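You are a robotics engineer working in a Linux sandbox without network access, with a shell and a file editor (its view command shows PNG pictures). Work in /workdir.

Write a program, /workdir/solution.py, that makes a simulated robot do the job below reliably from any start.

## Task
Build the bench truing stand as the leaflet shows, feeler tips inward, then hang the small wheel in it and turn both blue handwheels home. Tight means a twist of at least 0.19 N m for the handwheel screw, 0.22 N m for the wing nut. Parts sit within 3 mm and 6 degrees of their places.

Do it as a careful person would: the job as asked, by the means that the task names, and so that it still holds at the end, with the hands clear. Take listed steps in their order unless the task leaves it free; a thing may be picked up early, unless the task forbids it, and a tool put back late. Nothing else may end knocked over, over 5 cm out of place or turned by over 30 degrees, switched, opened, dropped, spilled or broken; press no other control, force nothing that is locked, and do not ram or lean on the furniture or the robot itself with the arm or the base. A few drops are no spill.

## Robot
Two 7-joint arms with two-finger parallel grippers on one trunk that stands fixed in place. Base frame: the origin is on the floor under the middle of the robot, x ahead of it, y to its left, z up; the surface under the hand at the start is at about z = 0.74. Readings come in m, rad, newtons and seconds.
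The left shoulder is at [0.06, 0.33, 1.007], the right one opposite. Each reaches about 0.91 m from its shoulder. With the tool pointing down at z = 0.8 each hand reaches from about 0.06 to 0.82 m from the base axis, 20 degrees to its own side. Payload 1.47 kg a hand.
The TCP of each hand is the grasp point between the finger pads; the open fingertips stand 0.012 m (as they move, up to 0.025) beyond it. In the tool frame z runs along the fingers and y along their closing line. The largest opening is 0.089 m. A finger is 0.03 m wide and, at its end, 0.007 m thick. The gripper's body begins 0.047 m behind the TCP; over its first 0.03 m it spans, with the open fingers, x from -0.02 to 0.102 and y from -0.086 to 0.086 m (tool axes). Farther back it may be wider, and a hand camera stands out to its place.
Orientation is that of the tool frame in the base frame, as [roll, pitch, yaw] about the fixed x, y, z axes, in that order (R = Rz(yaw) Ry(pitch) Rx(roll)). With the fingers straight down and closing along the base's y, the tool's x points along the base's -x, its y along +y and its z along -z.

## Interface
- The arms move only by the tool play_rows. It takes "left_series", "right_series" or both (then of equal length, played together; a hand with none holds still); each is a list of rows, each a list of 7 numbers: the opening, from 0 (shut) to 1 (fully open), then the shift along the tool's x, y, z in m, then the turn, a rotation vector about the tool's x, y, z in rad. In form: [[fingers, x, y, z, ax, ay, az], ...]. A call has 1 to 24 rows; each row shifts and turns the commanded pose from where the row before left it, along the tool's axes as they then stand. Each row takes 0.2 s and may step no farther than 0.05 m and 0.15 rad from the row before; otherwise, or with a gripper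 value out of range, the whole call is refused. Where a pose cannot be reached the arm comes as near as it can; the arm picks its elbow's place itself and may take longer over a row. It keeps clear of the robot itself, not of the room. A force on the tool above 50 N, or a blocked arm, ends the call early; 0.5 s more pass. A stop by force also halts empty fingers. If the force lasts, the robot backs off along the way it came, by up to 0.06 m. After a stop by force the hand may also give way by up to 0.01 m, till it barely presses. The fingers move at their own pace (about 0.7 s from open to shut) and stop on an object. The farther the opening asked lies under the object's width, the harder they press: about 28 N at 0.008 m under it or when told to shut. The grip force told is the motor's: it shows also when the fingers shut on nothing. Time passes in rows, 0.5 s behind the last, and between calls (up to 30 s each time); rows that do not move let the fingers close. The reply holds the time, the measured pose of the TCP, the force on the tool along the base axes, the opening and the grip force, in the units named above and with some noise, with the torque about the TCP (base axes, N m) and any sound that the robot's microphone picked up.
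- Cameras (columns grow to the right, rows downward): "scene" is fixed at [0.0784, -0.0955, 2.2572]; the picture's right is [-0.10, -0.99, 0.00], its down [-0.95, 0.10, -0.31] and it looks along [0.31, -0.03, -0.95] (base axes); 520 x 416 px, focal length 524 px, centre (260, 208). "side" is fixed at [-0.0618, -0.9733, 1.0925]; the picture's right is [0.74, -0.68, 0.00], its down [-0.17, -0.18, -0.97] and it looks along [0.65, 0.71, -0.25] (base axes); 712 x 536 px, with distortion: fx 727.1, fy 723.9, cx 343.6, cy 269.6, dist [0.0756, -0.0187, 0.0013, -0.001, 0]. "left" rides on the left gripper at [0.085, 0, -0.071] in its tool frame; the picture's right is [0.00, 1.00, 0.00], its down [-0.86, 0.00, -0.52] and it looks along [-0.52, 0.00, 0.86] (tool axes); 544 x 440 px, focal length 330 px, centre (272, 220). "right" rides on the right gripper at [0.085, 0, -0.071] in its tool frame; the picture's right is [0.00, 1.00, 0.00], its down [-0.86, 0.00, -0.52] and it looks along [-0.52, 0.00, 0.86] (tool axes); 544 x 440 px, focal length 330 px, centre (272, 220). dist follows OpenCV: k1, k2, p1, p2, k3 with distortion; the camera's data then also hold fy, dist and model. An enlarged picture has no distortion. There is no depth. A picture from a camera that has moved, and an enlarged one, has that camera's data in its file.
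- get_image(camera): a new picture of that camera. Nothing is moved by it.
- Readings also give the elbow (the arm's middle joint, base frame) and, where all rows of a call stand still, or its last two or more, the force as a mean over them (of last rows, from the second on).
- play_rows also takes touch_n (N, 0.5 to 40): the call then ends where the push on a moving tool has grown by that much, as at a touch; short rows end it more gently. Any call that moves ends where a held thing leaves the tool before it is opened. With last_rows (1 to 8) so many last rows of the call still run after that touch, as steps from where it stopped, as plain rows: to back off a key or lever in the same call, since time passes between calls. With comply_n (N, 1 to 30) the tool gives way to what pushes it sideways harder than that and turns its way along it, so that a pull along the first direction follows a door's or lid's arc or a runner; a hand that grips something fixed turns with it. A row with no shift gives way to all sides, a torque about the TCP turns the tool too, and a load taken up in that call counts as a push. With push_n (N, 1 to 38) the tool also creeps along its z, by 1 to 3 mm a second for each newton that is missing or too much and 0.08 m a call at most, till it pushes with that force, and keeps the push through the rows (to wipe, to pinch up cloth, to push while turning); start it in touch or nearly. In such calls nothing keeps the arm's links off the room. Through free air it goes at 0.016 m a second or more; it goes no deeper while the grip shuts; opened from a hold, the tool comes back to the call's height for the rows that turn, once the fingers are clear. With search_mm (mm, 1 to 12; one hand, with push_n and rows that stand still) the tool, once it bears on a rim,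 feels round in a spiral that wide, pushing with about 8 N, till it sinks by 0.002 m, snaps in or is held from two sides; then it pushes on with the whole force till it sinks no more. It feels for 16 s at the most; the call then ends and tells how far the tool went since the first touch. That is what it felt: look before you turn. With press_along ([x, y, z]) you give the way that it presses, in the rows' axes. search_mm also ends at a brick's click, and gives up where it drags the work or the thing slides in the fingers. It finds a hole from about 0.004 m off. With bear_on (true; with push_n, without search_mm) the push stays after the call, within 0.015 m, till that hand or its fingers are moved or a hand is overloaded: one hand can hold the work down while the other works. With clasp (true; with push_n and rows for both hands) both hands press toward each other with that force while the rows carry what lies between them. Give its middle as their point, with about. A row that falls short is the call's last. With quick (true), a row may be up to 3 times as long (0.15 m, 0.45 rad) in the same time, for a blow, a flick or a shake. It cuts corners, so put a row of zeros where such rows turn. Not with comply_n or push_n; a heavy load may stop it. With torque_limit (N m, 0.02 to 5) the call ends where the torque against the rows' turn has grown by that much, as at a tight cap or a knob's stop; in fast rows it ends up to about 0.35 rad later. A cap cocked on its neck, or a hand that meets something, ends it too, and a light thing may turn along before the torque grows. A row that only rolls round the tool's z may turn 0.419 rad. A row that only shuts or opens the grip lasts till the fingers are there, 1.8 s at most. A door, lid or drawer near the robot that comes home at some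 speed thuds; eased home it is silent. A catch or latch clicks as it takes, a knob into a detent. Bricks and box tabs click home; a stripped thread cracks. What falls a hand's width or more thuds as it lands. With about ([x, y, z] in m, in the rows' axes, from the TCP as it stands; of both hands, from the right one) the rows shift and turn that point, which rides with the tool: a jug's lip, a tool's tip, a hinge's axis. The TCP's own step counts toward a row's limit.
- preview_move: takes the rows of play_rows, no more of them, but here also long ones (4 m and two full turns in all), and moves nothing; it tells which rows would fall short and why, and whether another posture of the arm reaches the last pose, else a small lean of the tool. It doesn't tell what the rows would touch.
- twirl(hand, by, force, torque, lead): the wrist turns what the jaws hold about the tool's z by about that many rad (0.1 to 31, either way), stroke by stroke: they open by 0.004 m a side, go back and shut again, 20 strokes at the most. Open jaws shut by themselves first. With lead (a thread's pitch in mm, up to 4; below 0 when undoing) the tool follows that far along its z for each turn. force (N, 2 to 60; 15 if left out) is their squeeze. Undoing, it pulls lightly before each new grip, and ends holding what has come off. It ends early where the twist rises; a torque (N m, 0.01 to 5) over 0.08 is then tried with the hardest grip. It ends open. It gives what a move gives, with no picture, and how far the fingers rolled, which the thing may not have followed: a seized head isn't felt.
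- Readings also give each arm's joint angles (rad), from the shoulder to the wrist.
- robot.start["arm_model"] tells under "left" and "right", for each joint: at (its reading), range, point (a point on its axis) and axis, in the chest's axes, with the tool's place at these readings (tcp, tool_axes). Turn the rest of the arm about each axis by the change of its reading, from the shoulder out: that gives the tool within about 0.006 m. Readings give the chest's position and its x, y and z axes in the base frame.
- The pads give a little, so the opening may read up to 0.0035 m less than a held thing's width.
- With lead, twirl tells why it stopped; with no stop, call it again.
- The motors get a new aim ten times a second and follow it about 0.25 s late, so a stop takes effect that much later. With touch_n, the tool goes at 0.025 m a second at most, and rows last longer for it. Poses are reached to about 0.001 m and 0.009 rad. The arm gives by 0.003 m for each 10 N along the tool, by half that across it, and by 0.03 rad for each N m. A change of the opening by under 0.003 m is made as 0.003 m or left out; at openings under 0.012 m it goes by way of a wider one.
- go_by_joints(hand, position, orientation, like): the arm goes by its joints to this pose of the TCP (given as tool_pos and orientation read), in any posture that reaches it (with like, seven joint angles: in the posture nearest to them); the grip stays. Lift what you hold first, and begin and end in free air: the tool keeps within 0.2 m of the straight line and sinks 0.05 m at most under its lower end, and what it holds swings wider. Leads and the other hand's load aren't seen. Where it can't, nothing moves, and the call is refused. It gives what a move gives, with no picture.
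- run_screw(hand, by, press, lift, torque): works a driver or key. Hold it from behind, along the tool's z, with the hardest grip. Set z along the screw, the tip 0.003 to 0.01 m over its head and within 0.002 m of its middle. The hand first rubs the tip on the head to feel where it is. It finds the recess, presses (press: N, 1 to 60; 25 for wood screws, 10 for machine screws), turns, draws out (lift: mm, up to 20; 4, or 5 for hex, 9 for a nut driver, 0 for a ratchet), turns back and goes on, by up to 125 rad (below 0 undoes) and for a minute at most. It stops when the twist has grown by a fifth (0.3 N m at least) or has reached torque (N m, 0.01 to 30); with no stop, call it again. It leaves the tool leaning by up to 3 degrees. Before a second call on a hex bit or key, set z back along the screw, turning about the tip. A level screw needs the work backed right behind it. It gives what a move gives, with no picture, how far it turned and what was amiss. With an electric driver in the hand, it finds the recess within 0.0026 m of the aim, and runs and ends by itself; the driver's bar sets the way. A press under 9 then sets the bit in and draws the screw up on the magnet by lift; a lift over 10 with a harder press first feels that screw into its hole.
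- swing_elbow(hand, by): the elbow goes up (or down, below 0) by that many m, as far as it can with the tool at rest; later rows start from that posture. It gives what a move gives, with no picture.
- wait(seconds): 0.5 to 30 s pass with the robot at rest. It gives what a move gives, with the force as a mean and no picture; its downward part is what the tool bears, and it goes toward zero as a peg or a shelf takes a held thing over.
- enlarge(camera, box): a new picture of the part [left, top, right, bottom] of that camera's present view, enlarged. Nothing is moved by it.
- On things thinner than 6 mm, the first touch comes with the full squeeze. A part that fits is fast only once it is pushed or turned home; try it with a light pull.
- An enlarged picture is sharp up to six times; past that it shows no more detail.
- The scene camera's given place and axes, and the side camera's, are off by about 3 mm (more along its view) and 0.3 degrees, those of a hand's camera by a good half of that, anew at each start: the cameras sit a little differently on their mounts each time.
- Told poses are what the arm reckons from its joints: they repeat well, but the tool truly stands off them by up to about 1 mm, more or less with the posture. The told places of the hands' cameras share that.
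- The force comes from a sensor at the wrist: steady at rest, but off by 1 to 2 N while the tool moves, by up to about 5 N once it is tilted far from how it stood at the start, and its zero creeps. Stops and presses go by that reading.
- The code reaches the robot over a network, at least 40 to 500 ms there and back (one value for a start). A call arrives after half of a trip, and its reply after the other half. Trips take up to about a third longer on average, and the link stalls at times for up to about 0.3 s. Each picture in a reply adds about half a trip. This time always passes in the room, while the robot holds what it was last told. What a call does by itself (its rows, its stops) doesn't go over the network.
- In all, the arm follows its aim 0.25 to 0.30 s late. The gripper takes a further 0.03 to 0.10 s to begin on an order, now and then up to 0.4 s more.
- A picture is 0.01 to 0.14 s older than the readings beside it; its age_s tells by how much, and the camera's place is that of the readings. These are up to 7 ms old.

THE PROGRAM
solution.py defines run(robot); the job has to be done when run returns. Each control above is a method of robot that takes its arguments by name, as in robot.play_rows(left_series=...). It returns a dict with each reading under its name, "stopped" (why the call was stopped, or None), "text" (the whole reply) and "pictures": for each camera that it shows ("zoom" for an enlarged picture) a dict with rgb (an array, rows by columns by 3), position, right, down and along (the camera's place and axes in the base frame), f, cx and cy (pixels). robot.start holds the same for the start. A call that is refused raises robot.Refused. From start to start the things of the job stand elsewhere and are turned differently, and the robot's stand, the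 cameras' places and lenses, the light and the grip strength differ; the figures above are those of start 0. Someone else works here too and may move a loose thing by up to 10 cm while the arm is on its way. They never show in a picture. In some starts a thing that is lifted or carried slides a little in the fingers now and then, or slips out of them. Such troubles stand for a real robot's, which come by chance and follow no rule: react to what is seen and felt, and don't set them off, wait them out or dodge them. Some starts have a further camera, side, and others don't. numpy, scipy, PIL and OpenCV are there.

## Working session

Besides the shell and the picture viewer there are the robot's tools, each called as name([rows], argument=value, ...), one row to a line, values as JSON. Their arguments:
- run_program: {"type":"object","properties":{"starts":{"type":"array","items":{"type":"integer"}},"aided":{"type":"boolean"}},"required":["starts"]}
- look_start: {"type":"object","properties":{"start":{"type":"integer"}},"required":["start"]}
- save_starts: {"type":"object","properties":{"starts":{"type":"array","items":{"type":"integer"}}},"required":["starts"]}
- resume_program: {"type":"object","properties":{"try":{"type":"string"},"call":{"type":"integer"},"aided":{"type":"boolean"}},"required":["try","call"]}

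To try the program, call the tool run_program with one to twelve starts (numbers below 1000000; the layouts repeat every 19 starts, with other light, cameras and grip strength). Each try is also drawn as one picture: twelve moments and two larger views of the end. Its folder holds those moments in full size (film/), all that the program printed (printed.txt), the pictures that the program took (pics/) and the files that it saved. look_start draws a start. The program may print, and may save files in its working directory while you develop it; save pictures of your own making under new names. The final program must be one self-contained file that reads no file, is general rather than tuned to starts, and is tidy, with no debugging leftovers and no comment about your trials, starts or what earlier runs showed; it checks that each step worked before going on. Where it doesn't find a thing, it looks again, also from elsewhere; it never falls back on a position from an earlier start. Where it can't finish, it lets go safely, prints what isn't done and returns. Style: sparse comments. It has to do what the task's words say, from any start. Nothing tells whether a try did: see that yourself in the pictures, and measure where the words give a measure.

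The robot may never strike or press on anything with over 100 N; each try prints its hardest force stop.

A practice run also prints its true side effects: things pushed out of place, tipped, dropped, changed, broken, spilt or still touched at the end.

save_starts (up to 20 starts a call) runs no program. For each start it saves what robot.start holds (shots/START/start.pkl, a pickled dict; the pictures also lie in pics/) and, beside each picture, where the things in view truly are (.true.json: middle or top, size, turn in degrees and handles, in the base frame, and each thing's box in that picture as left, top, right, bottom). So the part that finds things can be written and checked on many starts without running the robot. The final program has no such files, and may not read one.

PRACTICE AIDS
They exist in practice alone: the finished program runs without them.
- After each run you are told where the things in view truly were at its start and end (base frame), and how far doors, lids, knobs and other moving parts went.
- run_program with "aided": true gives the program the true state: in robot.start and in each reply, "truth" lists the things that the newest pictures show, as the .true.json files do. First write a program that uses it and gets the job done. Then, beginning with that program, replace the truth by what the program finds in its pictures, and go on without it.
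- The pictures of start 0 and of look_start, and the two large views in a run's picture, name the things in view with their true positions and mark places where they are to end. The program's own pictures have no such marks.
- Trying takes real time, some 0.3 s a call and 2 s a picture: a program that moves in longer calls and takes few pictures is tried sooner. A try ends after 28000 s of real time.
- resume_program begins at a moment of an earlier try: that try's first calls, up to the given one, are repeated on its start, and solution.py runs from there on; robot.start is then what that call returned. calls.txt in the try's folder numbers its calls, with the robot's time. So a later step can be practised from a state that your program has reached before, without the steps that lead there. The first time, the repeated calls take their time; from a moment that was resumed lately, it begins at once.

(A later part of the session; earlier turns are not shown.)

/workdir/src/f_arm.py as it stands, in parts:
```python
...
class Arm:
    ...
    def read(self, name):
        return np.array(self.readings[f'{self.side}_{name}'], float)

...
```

```bash
cd /workdir && cat src/h_plan.py src/c_hand.py
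```

```text
# ---------------------------------------------------------------- choosing grips

HOVER = 48.0
SLIDE = 22.0  # how far a thing may have slid down between the pads unseen


class Stance:
    """A way to hold a thing somewhere: the tool's pose, and the shift by which the open hand leaves it."""

    def __init__(self, arm, grip, tool, back):
        self.arm, self.grip, self.tool, self.back = arm, grip, tool, back

    @property
    def hover(self):
        return moved(self.tool, self.back)


def displaced(tools, d):
    tools = tools.copy()
    tools[:, :3, 3] += d
    return tools


def rate(arm, tools, hulls, fixed, way, hover):
    """The cost of each tool pose, from which the hand also has to go by `way`, and the better way to back off."""
    cost, back = np.full(len(tools), np.inf), -tools[:, :3, 2]
    wrist = tools[:, :3, 3] + 247 * back

    def free(*offsets):
        return np.min([room(displaced(tools[i], d)[:, None] @ hulls[i], fixed, 15.0).min(1) for d in offsets], 0)

    i = np.flatnonzero((wrist[:, 2] > TABLE + 60) & (np.linalg.norm(wrist - arm.chain.shoulder, axis=1) < 780))
    i = i[free(0) > 0.2]
    Q, strain, points = arm.chain.solve(tools[i])
    strain += 2 * ramp(np.abs(Q[:, 6]), 1.9, 2.8) + np.where(room(link_hull(points), fixed, 15.0).min(1) > 4, 0, np.inf)
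    cost[i] = 2 * strain + 1 - back[i, 2]
    i = i[np.isfinite(strain) & (np.abs(Q[:, 6]) < arm.chain.limits[6, 1] - 0.2)]
    cost[np.setdiff1d(np.arange(len(tools)), i)] = np.inf
    along, above = (free(*(3 * Z + s * hover * d for s in (0.25, 0.6, 1))) for d in (back[i], Z))
    back[i[above > along + 3]] = Z
    least = np.minimum(np.maximum(along, above), free(3 * Z + way / 2, 3 * Z + way))
    cost[i] += np.where(least > 1, 4 * ramp(least, 12, 1) ** 2 + 3 * ramp(free(3 * Z), 3, 0.5), np.inf)
    for d in hover * back[i], way:
        cost[i] += arm.chain.solve(displaced(tools[i], d))[1]
    return cost, hover * back


class Options:
    """For each of some poses of a thing and each grip in `use`, the best stance of one arm and its cost."""

    def __init__(self, arm, kind, poses, fixed, way, use=True, sway=0.0, grips=None):
        self.arm, self.grips = arm, grips or kind.grips
        tilts = sway * np.array((0, -0.7, 0.7, -1, 1) if sway else (0,))
        held = np.array([[turned(g.pose, t * g.pose[:3, 1], kind.centre) @ inv(g.pose) for g in self.grips]
                         for t in tilts])
        twins = kind.twins[:2] if kind.hangs and abs(poses[0][2, 2]) < 0.5 else kind.twins
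        placed = (np.array(poses)[:, None] @ twins)[:, :, None, None] @ held
        low = (placed[..., 2, :3] @ kind.shape.corners.T).min(-1) + placed[..., 2, 3]
        placed[..., 2, 3] += low[:, :, :1] - low
        self.tools = (placed @ np.array([g.pose for g in self.grips])).reshape(len(poses), -1, len(self.grips), 4, 4)
        hulls = np.array([hand_hull(g.width + g.slack) for g in self.grips])
        self.all, self.back = np.full(self.tools.shape[:3], np.inf), np.zeros((*self.tools.shape[:3], 3))
        n, k, g = np.nonzero(np.broadcast_to(use, self.all.shape) & (self.tools[..., 2, 2] < 0.1))
        cost, self.back[n, k, g] = rate(arm, self.tools[n, k, g], hulls[g], fixed, way, kind.lift)
        self.all[n, k, g] = cost + 3 * np.abs(tilts)[k % len(tilts)] + np.array([g.cost / 2 for g in self.grips])[g]

    @property
    def cost(self):
        return self.all.min(1)

    def stance(self, n, g):
        k = self.all[n, :, g].argmin()
        return Stance(self.arm, self.grips[g], self.tools[n, k, g], self.back[n, k, g])


class Spin:
    """The best strokes by which an arm can turn a thing home from the pose T."""

    def __init__(self, arm, kind, T, fixed):
        self.arm, self.grips, grip = arm, kind.grips, kind.grips[0]
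        tools = T @ grip.pose @ np.array(spins(36))
        Q, strain, points = arm.chain.solve(tools)
        strain += sum(arm.chain.solve(tools @ shift(z=z))[1] for z in (-HOVER, kind.thread.travel)) / 4
        free = np.min([arm.clearance(tools @ shift(z=z), grip.width + grip.slack, fixed, points=points)
                       for z in (-15 - SLIDE, -15, 0, kind.thread.travel)], 0)
        best = np.inf, 0, 0
        for steps in kind.thread.strokes:
            swept = (np.arange(36)[:, None] + np.arange(-1, steps + 2)) % 36
            roll, least = np.abs(np.unwrap(Q[swept, 6])).max(1), free[swept].min(1)
            cost = 2 * strain + ramp(roll, 1.8, 3) + 4 * ramp(least, 12, 1) ** 2 + 40 / steps - 2
            cost[(roll > arm.chain.limits[6, 1] - 0.05) | (least < 0.5)] = np.inf
            best = min(best, (cost.min(), cost.argmin(), steps))
        self.tool, self.stroke, self.least = tools[best[1]], best[2] * PI / 18, best[0]
        self.cost = np.array([[self.least if g.mounts else np.inf for g in kind.grips]])

    def stance(self, _=0, g=0):
        return Stance(self.arm, self.grips[g], self.tool, -HOVER * self.tool[:3, 2])


def rest_places(bench, thing):
    """Poses in which the thing can be set down for another grip."""
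    kind, B, fixed = thing.kind, bench.base.pose, bench.hull(thing)
    places = []
    if kind is FEELER:
        places += [tray.pose @ level(x, y, 10, k * PI / 2) for tray in bench.all(TRAY) for x, y in CUPS for k in range(4)]
    if kind is WASHER:
        places += [bar.pose @ shift(x, 80, 21.3) for bar in bench.all(BAR) for x in (-35, 35)]
    spots = [(s * u, v, 20) for s in (-1, 1) for u, v in ((70, -68), (145, -68), (105, -20), (148, -12))]
    for spot, rest, yaw in itertools.product(spots, kind.parks, np.arange(12) * PI / 6):
        places.append(B @ level(*spot, yaw) @ rest)
    roomy = room(displaced(np.array(places or [B]), 12 * Z)[:, None] @ kind.hull, fixed).min(1) > 6
    return [thing.home] * bool(kind.stored) + [T for T, ok in zip(places, roomy) if ok]


def ways_out(bench, thing):
    """Shifts that take a thing into the open and toward the robot, the most promising first."""
    kind, T, fixed, top = thing.kind, thing.pose, bench.hull(thing), thing.top
    hull, low = T @ kind.hull, apply(T, kind.shape.corners)[:, 2].min()
    wedged, ways = min(room(displaced(hull, 2 * Z), fixed).min(), 0.5) - 0.5, []
    for way in np.c_[np.vstack([circle(25, 12), circle(55, 12)]), np.zeros(24)]:
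        if min(room(displaced(hull, s * way + 2 * Z), fixed).min() for s in (0.15, 0.4, 0.7, 1)) > wedged:
            floor = bench.ground(np.r_[(top + way)[:2], low + 2], thing)
            space = displaced(np.array([*hull, pose(top) @ block(-35, 35, -35, 35, 60, 200)]), way + (floor - low) * Z)
            free = room(space, fixed[peaks(fixed) > floor + 2], 30.0).min()
            ways.append((free - 0.15 * max(abs(top[0] + way[0] - 430), 110) + dice.normal(0, 2), way))
    return [way for _, way in sorted(ways, key=lambda c: -c[0])]


def drags(arms, bench, thing):
    """Ways to draw a thing out with the fingertips: the stance and the shift."""
    tall = thing.top[2] - apply(thing.pose, thing.kind.shape.corners)[:, 2].min() > 60
    for way in () if tall else ways_out(bench, thing):
        options = min((Options(arm, SPOT, [pose(thing.top)], bench.hull(thing), way) for arm in arms), key=lambda o: o.cost.min())
        if np.isfinite(options.cost.min()):
            yield options.stance(0, options.cost.argmin()), way


def plan(arms, bench, thing, ends, whim):
    """The next carry toward the cheapest end: how to take the thing, and where to rest it if it cannot go there yet.

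    `ends` holds the cost of finishing with each arm and grip.
    """
    kind, fixed, lift = thing.kind, bench.hull(thing), thing.kind.lift * Z
    takes = [Options(arm, kind, [kind.plain(thing.pose)], fixed, lift) for arm in arms]
    missed = [thing.missed.count((g.width, g.depth)) for g in kind.grips]
    doubt = 3 * np.square(missed) + 5 * kind.rolled(thing.pose) * np.array([g.cornered for g in kind.grips])
    start, onward = np.array([o.cost[0] for o in takes]) + doubt + dice.uniform(0, whim, ends.shape), ends
    best = np.isfinite(start) & (start <= np.sort(start, None)[:12].max())
    plain, places = np.array([g.cost < 0.5 or kind is not NUT for g in kind.grips]), rest_places(bench, thing)
    detour = 5 if kind is NUT else 12
    for rests in range(2 * bool(places)):
        if (start + onward).min() < detour + 3 + (detour + 7) * rests:
            break
        picks = [Options(arm, kind, places, fixed, lift, np.isfinite(c)).cost + c for arm, c in zip(arms, onward)]
        worth = np.min(picks, (0, 2)) + detour
        if not np.isfinite(worth).any():
            break
        useful = [T for T, w in zip(places, worth) if np.isfinite(w)]
        puts = [Options(arm, kind, useful, fixed, lift, b | plain, kind.sway) for arm, b in zip(arms, best)]
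        through = np.array([o.cost for o in puts]) + worth[np.isfinite(worth), None]
        onward = np.minimum(ends, through.min(1))
    a, g = np.unravel_index((start + onward).argmin(), start.shape)
    if not np.isfinite(start[a, g] + onward[a, g]):
        return None
    if onward[a, g] == ends[a, g]:
        return takes[a].stance(0, g), None, None
    n = through[a, :, g].argmin()
    return takes[a].stance(0, g), puts[a].stance(n, g), useful[n]
# ---------------------------------------------------------------- the hand

WIDEST = 88.8
MOUNT = frame((85, 0, -71), (-0.518, 0, 0.8553), Y)
FINGER = Shape([box(-14.6, 14.6, 0, 2.24, -46, -3.5, 'black'),
                box(-14.6, 14.6, 0, 2.24, -3.5, -1.6, 'black', upper=oblong(-12.7, 12.7, 0, 2.24)),
                box(-15.26, 15.26, 2.24, 8.47, -47, -2.3, 'black', upper=oblong(-15.26, 15.26, 2.24, 6.88)),
                box(-15.26, 15.26, 2.24, 6.88, -2.3, 0, 'black', upper=oblong(-13, 13, 2.24, 6.88)),
                box(-7.1, 7.1, 2.24, 14.15, -47, -11.4, 'black'),
                box(-17, 17, -1, 30, -80, -46, 'black', drawn=False)], 2.0)
FINGER_ROOM = Shape([box(-17, 17, -1, 9.5, -50, 1, 'black'), box(-9, 9, 0, 16, -50, -9, 'black'),
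                     box(-18, 18, -1, 50, -85, -46, 'black')], 50)


def tip(gap):
    """How far the fingertips stand beyond the TCP."""
    return np.sqrt(55 ** 2 - (gap / 2 - 8.935) ** 2) - 30.04


def fingers(gap, shape=FINGER):
    return [(shape, turn(Z, a) @ shift(0, gap / 2, tip(gap))) for a in (0, PI)]


def hand_hull(gap):
    """Boxes round the hand; the first four are the fingers, the others carry a margin."""
    t, a, knuckle = tip(gap), gap / 2, 54 + 0.45 * gap - 0.0009 * gap ** 2
    pair = [block(-15.3, 15.3, a, a + 7.5, t - 47, t), block(-7, 7, a, a + 14, t - 47, t - 11)]
    return np.array([*pair, *(turn(Z, PI) @ pair),
                     block(-16, 16, -a - 25, a + 25, -60, t - 47), block(-12, 12, -knuckle, knuckle, -90, t - 55),
                     block(-27, 27, -52, 52, -120, -45), block(-38, 38, -48, 48, -180, -100),
                     block(-57, 0, -18, 18, -118, -78), block(-41, 41, -41, 41, -292, -180),
                     MOUNT @ block(-15, 15, -15, 15, -27, 3), block(30, 88, -8, 8, -127, -84)])
```

```bash
cd /workdir && cat src/c_parts.py; cat lg
```

```text
# ---------------------------------------------------------------- the parts

class Kind:
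    """A sort of thing: its shape, how it can lie, which turns leave it alike, and how it can be held."""

    def __init__(self, name, pieces, step, ups=(Z,), stored=None, parks=(), twins=(np.eye(4),), grips=(), centre=None,
                 hull=None, lift=48.0, sway=0.0, hangs=False, thread=None, phases=(np.eye(4),), seen=0.36):
        self.name, self.shape, self.twins, self.seen = name, Shape(pieces, step), np.array(twins), seen
        self.stored, self.lift, self.sway, self.round = stored, lift, sway, len(twins) > 2
        self.hangs, self.thread, self.phases = hangs, thread, phases
        self.hull = np.array([p.hull for p in self.shape.solids] if hull is None else hull)
        self.centre = self.shape.middle if centre is None else np.array(centre, float)
        self.rests, self.parks = [self.resting(up) for up in ups], [self.resting(up) for up in parks]
        if stored:
            self.rests.insert(0, moved(self.resting(stored[0]), stored[1] * Z))
        self.grips = [g for g in grips if room(g.pose @ hand_hull(g.width + g.slack), self.hull).min() > 0 or self.round]

    def nearest(self, T, U):
        """That twin of the pose T which is turned most like U."""
        twins = T @ self.twins
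        T = twins[np.argmax(np.sum(twins[:, :3, :3] * U[:3, :3], (1, 2)))]
        R = T[:3, :3].T @ U[:3, :3]
        return T @ turn(Z, np.arctan2(R[1, 0] - R[0, 1], R[0, 0] + R[1, 1])) if self.round else T

    def plain(self, T):
        """The pose, without the roll of a thing that lies on its side and is free to roll."""
        if self.round and abs(T[2, 2]) < 0.97:
            return frame(T[:3, 3], T[:3, 2], Z)
        return frame(T[:3, 3], T[:3, 2], T[:3, 0] * (1, 1, 0)) if self.sway and abs(T[2, 1]) > 0.7 else T

    def rolled(self, T):
        return bool(self.sway) and apart(T, self.plain(T))[1] > 0.12

    def alike(self, T, U, off, twist):
        core = pose(self.shape.core)
        return np.all(np.less(apart(self.nearest(T, U) @ core, U @ core), (off, twist)))

    def resting(self, up):
        """Its pose on the plane z = 0, with that direction of its own upward."""
        T = inv(frame(self.shape.core, up, X if abs(unit(up)[0]) < 0.7 else Z))
        return moved(T, -apply(T, self.shape.corners)[:, 2].min() * Z)


class Grip:
    """The tool's pose in the frame of a thing. Only one that `mounts` it suits its place on the stand."""

    def __init__(self, at, width, depth, cost, mounts, slack, cornered=False):
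        self.pose, self.width, self.depth, self.cost, self.mounts, self.slack = at, width, depth, cost, mounts, slack
        self.cornered = cornered


# `twist` is aimed for, `strokes` count in steps of ten degrees, the open hand draws back by `clear` between strokes,
# and a thing that is not yet on its thread may tilt about its point at `pivot`.
Thread = namedtuple('Thread', 'lead travel twist strokes clear pivot')


def grips(point, closing, down, width, depth, pitches=(0,), leans=(0,), cost=0.0, mounts=True, slack=14.0, edge=None):
    """Grips whose fingertips reach `depth` past the point.

    With `edge`, the point lies that far off the pads' middle, and it is their lowest corner that reaches so deep.
    """
    out = []
    for pitch, lean, y in itertools.product(rad(pitches), rad(leans), (closing, -closing)):
        z = apply(turn(closing, pitch), down)
        at = frame(point, z, np.cross(y, z)) @ turn(X, lean)
        aside, reach = 0.0, depth
        if edge is not None:
            aside = -edge * (np.sign(np.dot(at[:3, 0], down)) if pitch else np.dot(y, closing))
            reach = (depth - (15.3 - edge) * abs(np.sin(pitch))) / np.cos(pitch)
        at = at @ shift(aside, 0, reach - tip(width))
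        out.append(Grip(at, width, depth, cost + 4 * abs(lean), mounts, slack, edge is not None))
    return out


def tilted(a, b, degrees):
    return a * np.cos(rad(degrees)) + b * np.sin(rad(degrees))


def spins(n):
    return [turn(Z, 2 * PI * k / n) for k in range(n)]


STUDS = ((-150, 60), (150, 60), (0, -80))
POSTS = [(x, y, 46) for x, y in STUDS] + [(x, y, 37) for x, y in ((-105, 60), (105, 60), (0, -40))]
PLATE, FOOT = 26.0, 32.0

BASE = Kind('base', [
    box(-180, 180, 30, 90, 20, 25.3, 'green'), box(-25, 25, -100, 30, 20, 25.3, 'green'),
    box(-50, 50, -15, 15, 20, 25.3, 'green'), box(-189.5, 189.5, -109.5, 109.5, 0, 20, 'wood'),
    *(rod(2.8, 25.3, top, 'steel', x, y, 6, drawn=False) for x, y, top in POSTS)], 8)
POST_SHAPES = [(Shape([rod(4, 25.3, top - 2, 'steel', n=16), rod(4, top - 2, top, 'steel', n=16, taper=0.75)], 1.0),
                shift(x, y)) for x, y, top in POSTS]

LEAN = shift(0, 0, 1) @ turn(Y, rad(31))
LEAFLET = Kind('leaflet', [box(0, 2, -210, 210, 0, 308, 'paper', T=LEAN)], 15, seen=0.25,
               hull=[LEAN @ block(-3, 5, -212, 212, 0, 311), LEAN @ block(0, 90, -140, 140, 0, 311),
                     block(60, 190, -140, 140, 0, 100), block(0, 190, -212, 212, 0, 4)])

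CUPS, PEGS = [(-82.5, y) for y in (-28, 28)], [(x, y) for x in (-25, 30, 85) for y in (-28, 28)]
TRAY = Kind('tray', [
    box(-110, 110, -57.5, 57.5, 0, 10, 'wood'), *(rod(11, 10, 28, 'wood', x, y, 8, drawn=False) for x, y in CUPS),
    *(rod(3.5, 10, 21, 'wood', x, y, 6, drawn=False) for x, y in PEGS)], 8)

CRADLE = Kind('cradle', [box(-30, 62, -30, 30, 0, 4, 'wood'), box(10, 57, -21, 21, 4, 36, 'wood')], 8)

CHOCK = Kind('chock', [box(-51, 51, -76, 76, 0, 10, 'wood'), box(-27, 27, -70, 70, 10, 43, 'wood')], 8)

UPRIGHT = Kind('upright', [
    box(-88, 22, -20, 20, 0, 5.7, 'green'), box(-73.6, -68.5, -12.9, 12.9, 5.7, 137.5, 'green'),
    prism(circle(14.4, 6, 0, 150), -80, -62.4, 'green', ALONG_X), box(-103, -97.2, -17.8, 17.8, 118, 145.4, 'green'),
    box(-102.9, -73.6, -12.7, 12.7, 112, 118, 'green'),
    *(box(-103, -97.2, s * 4.6, s * 17.8, 145.4, 151.8, 'green') for s in (1, -1)),
    *(box(-103, -97.2, s * 4.6, s * 17.8, 151.8, 165.7, 'green', upper=oblong(-99.3, -97.1, s * 14, s * 18))
      for s in (1, -1)),
    *(mark(circle(4.55, 12, x), 5.7, 'green') for x in (0, -45)),
    mark(circle(7.1, 16, 0, 150), -62.4, 'green', ALONG_X)], 4,
    ups=(Z, Y, -Y, tilted(X, Z, 7), tilted(-X, -Z, 27)), parks=(Z,), centre=(-62, 0, 75), lift=63.0,
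    grips=grips((-82.7, 0, 145), X, -Z, 40.6, 24, (0, -15, 15))
    + grips((-82.7, 0, 145), X, -Z, 40.6, 17, (-30, 30, -45, 45, -60, 60), cost=0.5)
    + grips((-82.7, 0, 145), X, -Z, 40.6, 9, (-45, 45, -60, 60, -75, 75, -90, 90), cost=3)
    + grips((-71, 0, 85), Y, -Z, 25.8, 10, (-110, -90, -70, -55, 55, 70, 90, 110), cost=1, mounts=False))

BAR = Kind('gauge bar', [
    box(-13.9, 13.9, -16, 68, 0, 5.2, 'black'), box(-45.9, 45.9, 68, 91.6, 0, 5.2, 'black'),
    *(box(x - 9.6, x + 9.6, 70.4, 89.6, 5.2, 21.3, 'black') for x in (-35, 35)),
    *(mark(circle(7.6, 4, x, 80, PI / 4), 21.3, 'black') for x in (-35, 35)),
    *(mark(circle(4.65, 12, 0, y), 5.2, 'black') for y in (0, 40))], 3,
    ups=(Z, tilted(-Z, Y, 10), tilted(-Y, -Z, 7)), parks=(Z, tilted(-Y, -Z, 7)), centre=(0, 58, 5),
    grips=grips((0, 22, 5), X, -Z, 28, 4.2) + grips((0, 50, 5), X, -Z, 28, 4.2, cost=2)
    + sum((grips((x, 80, 17), X, -Z, 20, 4, (0, -15, 15, -25, 25), cost=4) for x in (-35, 35)), [])
    + grips((0, 42, 2.6), X, -Z, 28, 2.2, (35, 45), cost=6, mounts=False, edge=14)
    + grips((0, 35, 2.6), X, Z, 28, 8, (-15, -30, -45), cost=4, mounts=False, edge=8))

WASHER = Kind('washer', [rod(11.75, 0.6, 1.8, 'steel', n=28), rod(11, 0, 0.6, 'steel', n=8, drawn=False),
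                         mark(circle(4.8, 16), 1.8, 'steel')], 2,
              stored=(Z, 18), twins=spins(24), hull=[block(-12, 12, -12, 12, 0, 2)], seen=0.5,
              grips=grips((0, 0, 1), Y, -Z, 24, 4, slack=12)
              + grips((0, 0, 1), Y, -Z, 24, 5.5, (10, 20), cost=0.5, slack=12, edge=7)
              + grips((0, 0, 1), Y, -Z, 24, 5.5, (30, 40), cost=1, slack=12, edge=12)
              + [g for g in grips((0, 0, 1), Y, -Z, 24, 0.4, (30, 40), cost=4, slack=8, edge=15.3) if g.pose[2, 0] > 0])

WING = np.array([(7, 2.5), (12, 4.2), (19.8, 14.1), (18.9, 20.7), (13.1, 21.65), (6.1, 11)])
NUT = Kind('wing nut', [
    rod(7.8, 0, 11, 'brass'), mark(circle(4.7, 12), 0, 'brass', facing=-1), mark(circle(4.7, 12), 11, 'brass'),
    *(prism(WING * (s, 1), -1.57, 1.57, 'brass', ALONG_Y) for s in (1, -1))], 1.5,
    ups=(Y, tilted(Y, X, 15), tilted(Y, -X, 15), Z, tilted(Y, -Z, 32)), parks=(Z, Y), seen=0.27,
    hull=[block(-7.8, 7.8, -7.8, 7.8, 0, 11), *(spins(2) @ turn(Y, rad(38)) @ block(-3, 7, -1.6, 1.6, 6.3, 28))],
    twins=spins(2), centre=(0, 0, 8), sway=0.42, thread=Thread(1.25, 10.8, 0.33, (18,), 11, 0),
    grips=grips((0, 0, 17), Y, -Z, 3.1, 3.5, slack=11)
    + grips((0, 0, 21), X, -Y, 39.6, 6.9, mounts=False, slack=11)
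    + grips((0, 0, 21), X, -Y, 39.4, 6.9, leans=(-5, 5, -10, 10, -15, 15), cost=0.5, mounts=False, slack=11)
    + grips((0, 0, 17.4), X, -Y, 39.6, 6.9, (0, -10, 10, -20, 20, -30, 30), cost=1, mounts=False, slack=8, edge=9)
    + grips((0, 0, 10.8), Z, -Y, 21.6, 6.9, leans=(0, -7, 7, -15, 15), cost=1, mounts=False, slack=9)
    + grips((0, 0, 5.5), Z, -Y, 11, -3, leans=(0, -10, 10), cost=7, mounts=False, slack=8)
    + sum((grips((s * 3.9, 0, 11.9), tilted(s * X, Z, 38), -Y, 34.4, 6.9, (0, -10, 10, -20, 20, -30, 30), cost=2,
                 mounts=False, slack=9, edge=6) for s in (1, -1)), [])
    + grips((0, 0, 17.4), X, tilted(-Y, Z, 32), 39.6, 2.7, cost=3, mounts=False, slack=11)
    + grips((0, 0, 17.4), X, tilted(-Y, Z, 32), 39.6, 2.7, (-25, 25), cost=6, mounts=False, slack=9, edge=14)
    + grips((0, 0, 17.4), X, -Z, 39.6, 10, (0, -25, 25), cost=4, mounts=False, slack=10))

FEELER = Kind('feeler', [
    box(-4.8, 4.8, -4.8, 4.8, 0, 69.6, 'red'), rod(3, 4.8, 14, 'steel', 0, 61, 10, T=ALONG_X),
    rod(3, 14, 18.5, 'steel', 0, 61, 10, T=ALONG_X, taper=0.3)], 2.5,
    ups=(Z, Y, -Y, X, tilted(-X, Z, 12)), parks=(Z,), centre=(0, 0, 35), lift=60.0,
    grips=[g for g in grips((0, 0, 60), Y, -Z, 10, 18, (0, -20, 20, -35, 35, -50, 50))
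           if angle((g.pose @ MOUNT)[:3, 3] - 60 * Z, Z) > 0.4]
    + [g for closing, down in ((X, Y), (X, -Y), (Y, X), (Y, -X))
       for g in grips((0, 0, 40), closing, down, 10, 4.2, (-25, 25, -40, 40), cost=3, mounts=False, slack=10, edge=11)
       if g.pose[2, 2] < 0])

LOBES = circle(1, 42) * (26.4 + 1.58 * np.cos(np.arange(42) * PI / 3))[:, None]
SCREW = Kind('handwheel', [
    prism(LOBES, -7, 7, 'blue', smooth=True), rod(8.9, 7, 9.2, 'blue', n=12), rod(6.6, 9.2, 47.5, 'any', n=16),
    rod(6.33, 47.5, 62, 'any', n=16), mark(circle(20, 24), -7, 'blue', facing=-1)], 3,
    ups=(tilted(X, -Z, 20), Z), stored=(X, 5.7), twins=spins(14), centre=(0, 0, 18), lift=57.0,
    thread=Thread(1.75, 5.2, 0.3, (30, 26, 22, 18, 13, 9), 0, 43), phases=spins(49)[:7],
    grips=grips((0, 0, 0), Y, Z, 54, 8) + grips((0, 0, 0), Y, Z, 54, 15, (25, 35, 50, 70, 90))
    + grips((0, 0, 0), Y, -Z, 54, 6.3, (30, 45), cost=3, mounts=False, edge=10))

WHEEL = Kind('wheel', [
    *hoop(101.8, 107, 12.7, 'black'), *hoop(98.7, 102.5, 7.8, 'black'), rod(11, -26, 26, 'any', n=12),
    *(rod(14.5, z, z + 8.6, 'any', n=12) for z in (26, -34.6)), rod(7.5, -45.3, 45.3, 'any', n=8),
    rod(3.8, -57.7, 57.7, 'any', n=8)], 8,
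    ups=(tilted(Z, X, 24),), stored=(X, 10.5), twins=[a @ b for a in spins(18) for b in (np.eye(4), turn(X, PI))],
    hull=[*(T @ block(-104, 104, -28, 28, -13, 13) for T in spins(12)[:6]), block(-21, 21, -21, 21, -35, 35),
          block(-8, 8, -8, 8, -58, 58)], lift=65.0, hangs=True,
    grips=grips((102, 0, 0), Z, -X, 25.4, 24, (0, -20, 20, -40, 40)))

SPOT = Kind('spot', [rod(1, -1, 0, 'any', n=4)], 5, twins=spins(12),
            grips=grips((0, 0, 0), Y, -Z, 0, 0, slack=0) + grips((0, 0, 0), Y, -Z, 0, 0, (20, 40), slack=0, edge=15.3))

KIT = {BASE: 1, LEAFLET: 1, TRAY: 1, UPRIGHT: 2, BAR: 1, WASHER: 3, NUT: 3, FEELER: 2, WHEEL: 1, SCREW: 2}
HOLDERS = {SCREW: CRADLE, WHEEL: CHOCK}


class Site:
    """A place on the base. The thing goes in against `axis` and first meets its mate `entry` before its seat.

    It is pushed up to `beyond` past the seat, and falls by `drop` when it is let go. The camera watches `span` round
    the thing's point `focus`; once mounted, the share `seen` of its outline has to show within `play` of the seat.
    """

    def __init__(self, kind, seat, entry, focus, span, axis=Z, beyond=3.5, drop=0.0, seen=0.3, play=4.0):
        self.kind, self.seat, self.entry, self.focus, self.span, self.axis = kind, seat, entry, focus, span, axis
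        self.beyond, self.drop, self.seen, self.play = beyond, drop, seen, play
        self.thing, self.done = None, False


def sites():
    """In the leaflet's order."""
    sides = level(-150, 60, PLATE, PI), level(150, 60, PLATE, 0)
    return [*(Site(UPRIGHT, T, 20, (-25, 0, -10), 65, seen=0.12) for T in sides),
            Site(BAR, shift(0, -80, PLATE), 20, (0, 30, -10), 70),
            *(Site(WASHER, shift(x, y, FOOT + 5), 9, (0, 0, -10), 40, beyond=1.5, drop=5, seen=0.4, play=2.5)
              for x, y in STUDS),
            *(Site(NUT, shift(x, y, 44.5), 0, (0, 0, -5), 40, drop=3, play=7) for x, y in STUDS),
            *(Site(FEELER, level(x, 0, FOOT, yaw), 16, (0, 0, 15), 55) for x, yaw in ((-35, 0), (35, PI))),
            Site(WHEEL, frame((0, 60, PLATE + 150), X, Z), 22, (0, 0, 0), 95),
            *(Site(SCREW, T @ frame((-28.3, 0, 150), -X, Z), 28, (0, 0, 50), 55, T[:3, 0], 1.5, play=7) for T in sides)]
#!/usr/bin/env python3
# lg RUN [from to] [width]
import sys,glob,re
a=sys.argv[1:]; f=glob.glob('/workdir/runs/'+a[0].replace(':','_start')+('' if ':' in a[0] else '*')+'/log.txt')[0]
lo,hi=(int(a[1]),int(a[2])) if len(a)>2 else (0,1e9); w=int(a[3]) if len(a)>3 else 150; n=0; last=None; seen=set()
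for l in open(f):
    m=re.match(r'\[(\d+) (\d+)s\] *(.*)',l)
    if m: n=int(m[1]); t=m[3]
    elif l.startswith('    ') or not l.strip(' ~^\n'): continue
    else: t=l.strip()
    t=re.sub(r" *\{'stops so far.*",'',t).strip()
    if t in('reply play_rows','reply go_by_joints','reply get_image') or t.endswith('): touch') or t.startswith(('File ','elbow')) or (n,t[:40]) in seen: continue
    seen.add((n,t[:40]))
    if not lo<=n<=hi or 'get_image' in t or 'torque grew' in t or t.startswith('stroke') and 'ALL' not in a: continue
    t=re.sub(r'(\d\.\d)\d+(?=[ \]])',r'\1',t) if 0 else t
    t=re.sub(r'\[[^\[\]]*\]',lambda x:'('+' '.join('%g'%round(float(v),1) if re.match(r'^-?[\d.]+(e.*)?$',v) else v for v in x[0][1:-1].replace(',',' ').split())+')',t).replace('reply play_rows stopped in ','').replace('it sank and bears again, or is held from two sides','sank')[:w]
    print(('' if n==last else '\n%d '%n)+t,end='; '); last=n
print()
```

```bash
cd /workdir && ./lg 039:85 360 400 220 ALL | cut -c1-240; ./lg 039:89 390 420 220 ALL | cut -c1-240
```

```text
360 held 0.99 0.92 (-0.8 -0.2 0) (0 0.2 -0.4); 
364 set down True (-0.5 -0.5 -0.4 -0.4) (0.2 0.5 1) (-0.5 -0.3 0.9); 
367 relocate wing nut 0.30 (0.8 -0.2 0) 0.96; searched 0.68 (-1.8 1.3 0); plan wing nut left 3 False; 
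374 relocate wing nut 0.66 (-1.7 -1 0) 0.13; 
384 gripped wing nut 39.50 (-0.1 -0.1 -1.1) (-0.8 0.1 0); 
386 reply go_by_joints stopped (left hand): the held thing left the tool {'heard': 'thud, thud'}; TROUBLE the wing nut has left the fingers; === site trouble; 
387 reply go_by_joints  {'heard': 'thud, thud'}; 
392 seek wing nut (344 9 1089) (); 
398 seek wing nut (344 9 1089) (); 
400 seek wing nut (344 9 1089) (); 

392 held 0.75 0.69 (-0.4 -0.1 0.1) (0.2 -0.2 -1.1); 
396 set down True (1.5 1.6 1.7 1.8) (-0.3 0.2 -0.2) (-0.8 -0.3 0.8); 
399 relocate wing nut 0.67 (-3.3 0.2 0) 1.12; plan wing nut left 0 True; 
408 relocate wing nut 0.53 (-1.2 1.8 0) 0.72; 
411 gripped wing nut 4.00 (-0.4 0.1 0.1) (-0.2 0.3 0.2); 
414 reply go_by_joints stopped (left hand): the held thing left the tool {'heard': 'thud'}; TROUBLE the wing nut has left the fingers; === site trouble; 
415 reply play_rows  {'heard': 'thud, thud, thud'}; 
418 seek wing nut (340 -149 1093) (); 
420 seek wing nut (340 -149 1093) (); 
```

```bash
cd /workdir/dev && cat t_calls.py; python3 t_calls.py 039:85 380 388; python3 t_calls.py 039:89 408 416; cat rec.py
```

```text
from lib import *
run,lo,hi=sys.argv[1].replace(':','_start'),int(sys.argv[2]),int(sys.argv[3]); C=pickle.load(open('/workdir/runs/%s/calls.pkl'%run,'rb')); ref=None
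for i,c in enumerate(C):
    if not lo<=c['n']<=hi or c['name'] in('enlarge','get_image'): continue
    k=c['k']; h=k.get('hand') or [x for x in k if x.endswith('series')][0][:-7]; rd=c['rd']; T=tool_of(rd,h) if h+'_tool_pos' in rd else None
    if T is None: continue
    cmd=np.eye(4)
    for r in k.get(h+'_series',[]): cmd=cmd@shift(*(1000*np.array(r[1:4])))@turn(np.array(r[4:]))
    if ref is None: ref=prev=T
    act=inv(prev)@T; prev=T
    print(c['n'],'%.0f'%rd['t'],h[0],len(k.get(h+'_series',[])),{a:b for a,b in k.items() if a in('push_n','touch_n','torque_limit')},'cmd',cmd[:3,3].round(1),'%.2f'%rotvec(cmd)[2],'act',act[:3,3].round(1),rotvec(act).round(2),'at',(T-ref)[:3,3].round(1),'F',np.round(rd[h+'_wrist_force']),'g%.1f'%(1000*rd[h+'_finger_gap']),np.round(rd[h+'_joint angles'],2),(c['stopped'] or '')[10:50])
380 676 l 1 {} cmd [0.2 0.  0.9] -0.00 act [0. 0. 0.] [0. 0. 0.] at [0. 0. 0.] F [-0. -0. -1.] g50.8 [ 0.19  0.18  0.2   2.43 -0.06  0.54 -1.63] 
381 678 l 8 {'touch_n': 2} cmd [0. 0. 6.] -0.00 act [ 0.2 -0.3  2.5] [-0.  0. -0.] at [ 0.2 -0.3 -2.5] F [-0.  0. -0.] g50.8 [ 0.19  0.18  0.2   2.43 -0.07  0.53 -1.63]  row 6 (left hand): the force on the too
382 679 l 5 {'touch_n': 2} cmd [0.  0.  3.5] 0.00 act [-0.  -0.1 -0. ] [0. 0. 0.] at [ 0.3 -0.3 -2.5] F [-0.  0. -0.] g50.8 [ 0.19  0.18  0.2   2.43 -0.07  0.53 -1.63]  row 3 (left hand): the force on the too
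383 680 l 3 {} cmd [-0.  -0.  -1.1] 0.00 act [ 0.1  0.1 -1.2] [ 0.   -0.   -0.01] at [ 0.2 -0.3 -1.3] F [-0. -0.  0.] g40.0 [ 0.19  0.18  0.2   2.43 -0.07  0.53 -1.62] 
384 682 l 1 {} cmd [0. 0. 0.] 0.00 act [-0.   0.1 -0.2] [0. 0. 0.] at [ 0.1 -0.2 -1.1] F [-1.  0.  0.] g39.5 [ 0.19  0.18  0.2   2.43 -0.07  0.54 -1.62] 
385 683 l 5 {} cmd [ -0.  -0. -48.] 0.00 act [  0.7  -0.2 -47.6] [0. 0. 0.] at [ 0.  -0.8 46.5] F [-0.  0. -1.] g39.5 [ 0.18  0.06  0.22  2.41 -0.02  0.68 -1.66] 
386 686 l 0 {} cmd [0. 0. 0.] 0.00 act [ 188.8    4.6 -273.5] [ 0.01  0.01 -1.48] at [ -93.8 -164.1  320.4] F [-1.  0.  0.] g24.0 [ 0.81 -0.13  0.03  1.79  0.    1.48  0.25] eft hand): the held thing left the tool;
387 688 l 0 {} cmd [0. 0. 0.] 0.00 act [ -84.9 -274.4  -10. ] [ 0.01 -0.   -0.69] at [-11.7 111.2 329.4] F [-0. -0. -0.] g24.0 [ 0.13 -0.33  0.01  1.95 -0.    1.51  0.24] 
388 691 l 0 {} cmd [0. 0. 0.] 0.00 act [ -80.9 -230.9    2.7] [ 0.   -0.01 -0.68] at [-115.4  332.8  326.3] F [-0.  0. -0.] g24.0 [-0.54 -0.52 -0.01  2.11 -0.    1.55  0.23] 
409 682 l 8 {'touch_n': 6} cmd [-2.   0.8 38.5] -0.01 act [0. 0. 0.] [0. 0. 0.] at [0. 0. 0.] F [-0.  0.  0.] g13.6 [ 0.54 -0.03  0.02  2.6   0.    0.57 -0.79] 
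410 684 l 5 {'touch_n': 4} cmd [ 0.  -0.   9.5] -0.00 act [ 0.2 -0.2  9.6] [0. 0. 0.] at [ 0.2 -0.1 -9.6] F [ 0. -0.  0.] g13.6 [ 0.54  0.    0.02  2.6   0.    0.54 -0.79] 
411 685 l 1 {} cmd [0. 0. 0.] 0.00 act [-0.1 -0.  -0.1] [ 0.  0. -0.] at [ 0.2  0.  -9.5] F [-0.  0.  0.] g4.0 [ 0.54  0.    0.02  2.6   0.    0.54 -0.79] 
412 688 l 5 {} cmd [ -0.   0. -48.] 0.00 act [  0.5  -0.9 -47.9] [0. 0. 0.] at [ 1.2 -0.3 38.4] F [-0.  0. -0.] g4.0 [ 0.54 -0.13  0.02  2.56  0.    0.71 -0.79] 
413 689 l 0 {} cmd [0. 0. 0.] 0.00 act [  -0.5    0.2 -110.7] [-0. -0. -0.] at [  0.9   0.1 149.1] F [-0.  1. -0.] g4.0 [ 0.53 -0.32  0.02  2.39  0.01  1.07 -0.8 ] 
414 692 l 0 {} cmd [0. 0. 0.] 0.00 act [ 269.2   96.7 -163.7] [ 0.   -0.01 -0.67] at [ -34.  -283.8  312.8] F [ 0.  0. -0.] g0.0 [ 1.01  0.34  0.05  1.16 -0.02  1.65  0.38] eft hand): the held thing left the tool;
415 693 l 1 {} cmd [0. 0. 0.] 0.00 act [ 0.  -0.1 -0.1] [-0. -0.  0.] at [ -33.9 -283.7  312.9] F [-0.  0. -0.] g10.8 [ 1.01  0.34  0.05  1.16 -0.02  1.65  0.38] 
416 694 l 0 {} cmd [0. 0. 0.] 0.00 act [ 21.2  42.1 153.1] [0.08 0.25 0.44] at [ -43.9 -328.9  159.5] F [ 0. -0.  0.] g10.8 [ 1.13  0.25  0.01  1.79 -0.18  0.89  0.12] 
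import pickle,time,os,sys,traceback,json,glob
np.set_printoptions(precision=2,suppress=True,linewidth=200)
DEV=json.load(open('/workdir/dev/conf.json'))
class Rec:
    def __init__(s,robot):
        s.robot=robot; s.start=robot.start; s.Refused=robot.Refused; s.n=0; s.t=0; s.truth=None; s.rd={k:v for k,v in robot.start.items() if k!='pictures'}; s.shots=[]; s.calls=[]
    def __getattr__(s,name):
        f=getattr(s.robot,name)
        def g(**k):
            s.n+=1; r=f(**k); s.t=r.get('t',s.t)
            s.rd.update({a:b for a,b in r.items() if a!='pictures'})
            s.calls.append(dict(n=s.n,name=name,k=k,stopped=r.get('stopped'),rd={a:b for a,b in r.items() if a.startswith(('left','right')) or a=='t'}))
            if s.n%10==0 or r.get('stopped'): pickle.dump(s.calls,open('calls.pkl','wb'))
            ex={a:b for a,b in r.items() if not a.startswith(('left','right','chest','pictures','text','stopped','truth')) and a!='t' and name not in('preview_move','enlarge','get_image') and 'since the first' not in a and 'stops so far' not in a}
            st=(r.get('stopped') or '').replace('the force on the tool changed by as much as was asked','touch').split('; the commanded')[0]
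            if (st and 'touch' not in st) or ex or name=='twirl' or 'search_mm' in k: note('  reply',name,st[:140],ex or '',[l for l in r['text'].split('\n') if not l.startswith(('left','right','chest','t:','stopped in'))] if name=='twirl' else '')
            if name=='preview_move' and 'fall short' in r['text']: note('  preview',r['text'][:300].replace('\n',' '),np.array(s.rd[list(k)[0][:-7]+'_joint angles']))
            if name in('get_image','enlarge'):
                p=list(r['pictures'].values())[0]
                s.truth=r.get('truth'); s.shots.append(dict(n=s.n,cam=k['camera'],rd={a:b for a,b in s.rd.items() if a!='arm_model'},pic={a:b for a,b in p.items() if a!='rgb'}))
                pickle.dump(s.shots,open('shots.pkl','wb'))
            return r
        return g
REC=JOB=None
NAMES={'base':'stand base','upright':'stand upright','gauge bar':'gauge bar','washer':'stud washer','wing nut':'wing nut','feeler':'rim feeler','handwheel':'handwheel screw','wheel':'small spoked wheel'}
def overlay(view,items,gamma=0.8):
    im=np.ascontiguousarray((255*np.clip(view.image/255,0,1)**gamma).astype(np.uint8)[:,:,::-1])
    for sh,T in items:
        i,o=visible_edges(sh,T,view,[x for x in items if x[1] is not T]+view.blocks)
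        for (u,v),oo in zip(view.project(apply(T,sh.points[i])),o):
            cv2.circle(im,(int((u-.5)*8),int((v-.5)*8)),8,(255,0,255) if oo else (255,255,0),-1,cv2.LINE_AA,3)
    return im
def note(*a,show=None):
    n,t=(REC.n,REC.t) if REC else (0,0)
    line='[%d %.0fs] '%(n,t)+' '.join('%.2f'%x if isinstance(x,(float,np.floating)) else str(x) for x in a).replace('array','')
    if REC is None: print(line); return
    if REC.truth and JOB and a[0] in('aim','set down','mounted','relocate','searched'):
        def err(k,T):
            c=apply(T,k.shape.corners); m=(c.min(0)+c.max(0))/2 if k is not BASE else apply(T,k.shape.middle)
            d=[m-1000*np.array(x['centre']) for x in REC.truth if x['name']==NAMES.get(k.name) and 'centre' in x]
            return min(d,key=norm).round(1) if d else None
        h=[x.held for x in JOB.arms if x.held]
        if a[0] in('aim','set down') and h: line+=' ERR %s'%err(h[0].kind,h[0].pose)
        elif show: k=[k for k in KIT if k.shape is show[1][-1][0]]; line+=' ERR %s'%err(k[0],show[1][-1][1]) if k else ''
        if a[0]=='aim': line+=' B %s'%err(BASE,JOB.bench.base.pose)
    open('log.txt','a').write(line+'\n')
    if show: cv2.imwrite('ov_%04d_%s.png'%(n,str(a[0]).replace(' ','')),overlay(*show))
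KINDS={k.name:k for k in (BASE,LEAFLET,TRAY,UPRIGHT,BAR,WASHER,NUT,FEELER,SCREW,WHEEL,CRADLE,CHOCK)}
def dump_state(job):
    b=job.bench; ix=lambda t:None if t is None else b.things.index(t)
    return dict(n=REC.n,back=b.back,things=[{**t.__dict__,'kind':t.kind.name} for t in b.things],sites=[{k:v for k,v in s.__dict__.items() if k in('done',)}|dict(thing=ix(s.thing)) for s in job.sites],
      arms=[{k:v for k,v in a.__dict__.items() if k not in('robot','readings','chain','held')}|dict(held=ix(a.held)) for a in job.arms],rd={k:v for k,v in job.arms[0].readings.items() if k!='pictures'})
def load_state(robot,st):
    class S: pass
    r=S(); r.start={**st['rd'],'pictures':{a['side']:a['lens'] for a in st['arms']}}
    job=Job(r); b=job.bench; b.back=st.get('back',775)
    for d in st['things']:
        t=Thing(KINDS[d['kind']],d['pose']); t.__dict__.update({k:v for k,v in d.items() if k!='kind'}); b.things.append(t)
    for s,d in zip(job.sites,st['sites']): s.__dict__.update(d); s.thing=None if d['thing'] is None else b.things[d['thing']]; s.done=d.get('done',s.thing is not None)
    for a,d in zip(job.arms,st['arms']): a.__dict__.update(d); a.robot=robot; a.held=None if d['held'] is None else b.things[d['held']]
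    return job
class Enough(BaseException): pass
def checkpoint(job,site):
    k=job.sites.index(site) if isinstance(site,Site) else site
    if REC is None: return
    note('=== site',k); pickle.dump(dump_state(job),open('state_%s_%d.pkl'%(k,REC.n),'wb'))
    if k==DEV.get('until'): raise Enough()
    if k=='trouble' and (job.failures>=DEV.get('cap',5) or REC.n>1300): print('CAPPED'); raise Enough()
def run(robot):
    global REC,JOB
    REC=Rec(robot)
    if DEV.get('state'):
        st=pickle.load(open(glob.glob('/workdir/runs/'+DEV['state'])[0],'rb')); REC.n=DEV.get('call',st['n']); st['rd'].update({k:v for k,v in robot.start.items() if k!='pictures'}); REC.rd.update(st['rd']); job=load_state(REC,st); note('resumed',st['rd']['t'],robot.start.get('t'))
    else: job=Job(REC)
    JOB=job
    for k in DEV.get('skip',[]): job.sites[k].skip=True
    try:
        exec(open('/workdir/dev/'+DEV['script']).read(),globals()|dict(job=job)) if DEV.get('script') else job.work()
        if not DEV.get('script'): job.withdraw()
    except Enough: pass
    except Exception:
        note(traceback.format_exc()); print('FAILED',traceback.format_exc().split('\n')[-2]); job.withdraw()
```

```bash
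cd /workdir && grep -h "left the fingers\|left the tool" runs/03[789]_*/log.txt | grep -v TROUBLE | cut -c1-170 | head -80; for r in runs/03[789]_*; do n=$(grep -c "TROUBLE.*left the fingers" $r/log.txt); echo -n "$(basename $r):$n "; done
```

```text
[278 565s]   reply play_rows stopped in row 5 (right hand): the held thing left the tool  
[372 761s]   reply go_by_joints stopped (right hand): the held thing left the tool {'heard': 'thud'} 
[389 796s]   reply play_rows stopped in row 5 (left hand): the held thing left the tool  
[525 1072s]   reply play_rows stopped in row 5 (right hand): the held thing left the tool  
[502 1072s]   reply play_rows stopped in row 9 (left hand): the held thing left the tool  
[331 615s]   reply go_by_joints stopped (left hand): the held thing left the tool {'heard': 'thud'} 
[750 1396s]   reply go_by_joints stopped (right hand): the held thing left the tool  
[299 528s]   reply play_rows stopped in row 1 (right hand): the held thing left the tool  
[209 372s]   reply play_rows stopped in row 5 (right hand): the held thing left the tool  
[471 950s]   reply play_rows stopped in row 14 (left hand): the held thing left the tool  
[377 815s]   reply play_rows stopped in row 5 (right hand): the held thing left the tool  
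[291 616s]   reply play_rows stopped in row 3 (right hand): the held thing left the tool  
[171 284s]   reply go_by_joints stopped (right hand): the held thing left the tool {'heard': 'thud'} 
[193 316s]   reply play_rows stopped in row 1 (right hand): the held thing left the tool  
[490 855s]   reply go_by_joints stopped (right hand): the held thing left the tool {'heard': 'thud'} 
[499 1102s]   reply go_by_joints stopped (right hand): the held thing left the tool {'heard': 'thud'} 
[401 710s]   reply play_rows stopped in row 5 (right hand): the held thing left the tool  
[417 738s]   reply go_by_joints stopped (right hand): the held thing left the tool {'heard': 'thud'} 
[60 109s]   reply play_rows stopped in row 7 (right hand): the held thing left the tool  
[96 173s]   reply play_rows stopped in row 5 (right hand): the held thing left the tool  
[117 207s]   reply go_by_joints stopped (right hand): the held thing left the tool  
[386 686s]   reply go_by_joints stopped (left hand): the held thing left the tool {'heard': 'thud, thud'} 
[400 653s]   reply play_rows stopped in row 3 (right hand): the held thing left the tool  
[292 473s]   reply play_rows stopped in row 7 (left hand): the held thing left the tool  
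[414 692s]   reply go_by_joints stopped (left hand): the held thing left the tool {'heard': 'thud'} 
[344 666s]   reply play_rows stopped in row 5 (left hand): the held thing left the tool  
037_start46:0 037_start47:0 037_start48:0 037_start49:0 037_start50:0 037_start51:1 037_start52:0 037_start53:0 037_start54:0 037_start55:0 037_start56:5 037_start57:1 038_start58:0 038_start59:0 038_start60:1 038_start61:2 038_start62:0 038_start63:0 038_start65:0 038_start68:2 038_start69:0 038_start73:0 038_start75:1 038_start76:0 039_start77:0 039_start79:0 039_start80:2 039_start81:1 039_start82:0 039_start83:2 039_start85:4 039_start86:0 039_start89:2 039_start90:0 039_start91:1 039_start93:0 
```

```bash
cd /workdir && cat > dev/t_drops.py <<'E'
import glob,re,pickle,numpy as np
for f in sorted(glob.glob('/workdir/runs/03[0-9]_*/log.txt')):
    L=open(f).read().split('\n')
    for i,l in enumerate(L):
        if 'TROUBLE' in l and 'left the fingers' in l:
            n=int(l[1:].split()[0]); what=l.split('the ')[1].split(' has')[0]
            how='hop' if 'go_by' in L[i-1] else 'row'
            C=pickle.load(open(f.replace('log.txt','calls.pkl'),'rb')); c=[c for c in C if c['n']==n]
            side='left' if 'left hand' in L[i-1] else 'right'
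            p=np.round(1000*np.array(c[0]['rd'][side+'_tool_pos'])) if c and side+'_tool_pos' in c[0]['rd'] else None
            found=None
            for m in L[i+1:i+200]:
                if ('seek '+what in m or 'review '+what in m) and '[]' not in m: found=m[:150]; break
                if 'gripped' in m or 'TROUBLE' in m: break
            print(f.split('/')[3],n,what,how,p,found and re.sub(r'\s+',' ',found.split('] ',2)[-1])[:70])
E
python3 dev/t_drops.py
```

```text
Traceback (most recent call last):
  File "/workdir/dev/t_drops.py", line 8, in <module>
    C=pickle.load(open(f.replace('log.txt','calls.pkl'),'rb')); c=[c for c in C if c['n']==n]
                  ~~~~^^^^^^^^^^^^^^^^^^^^^^^^^^^^^^^^^^^^^^^
FileNotFoundError: [Errno 2] No such file or directory: '/workdir/runs/031_start40/calls.pkl'
```

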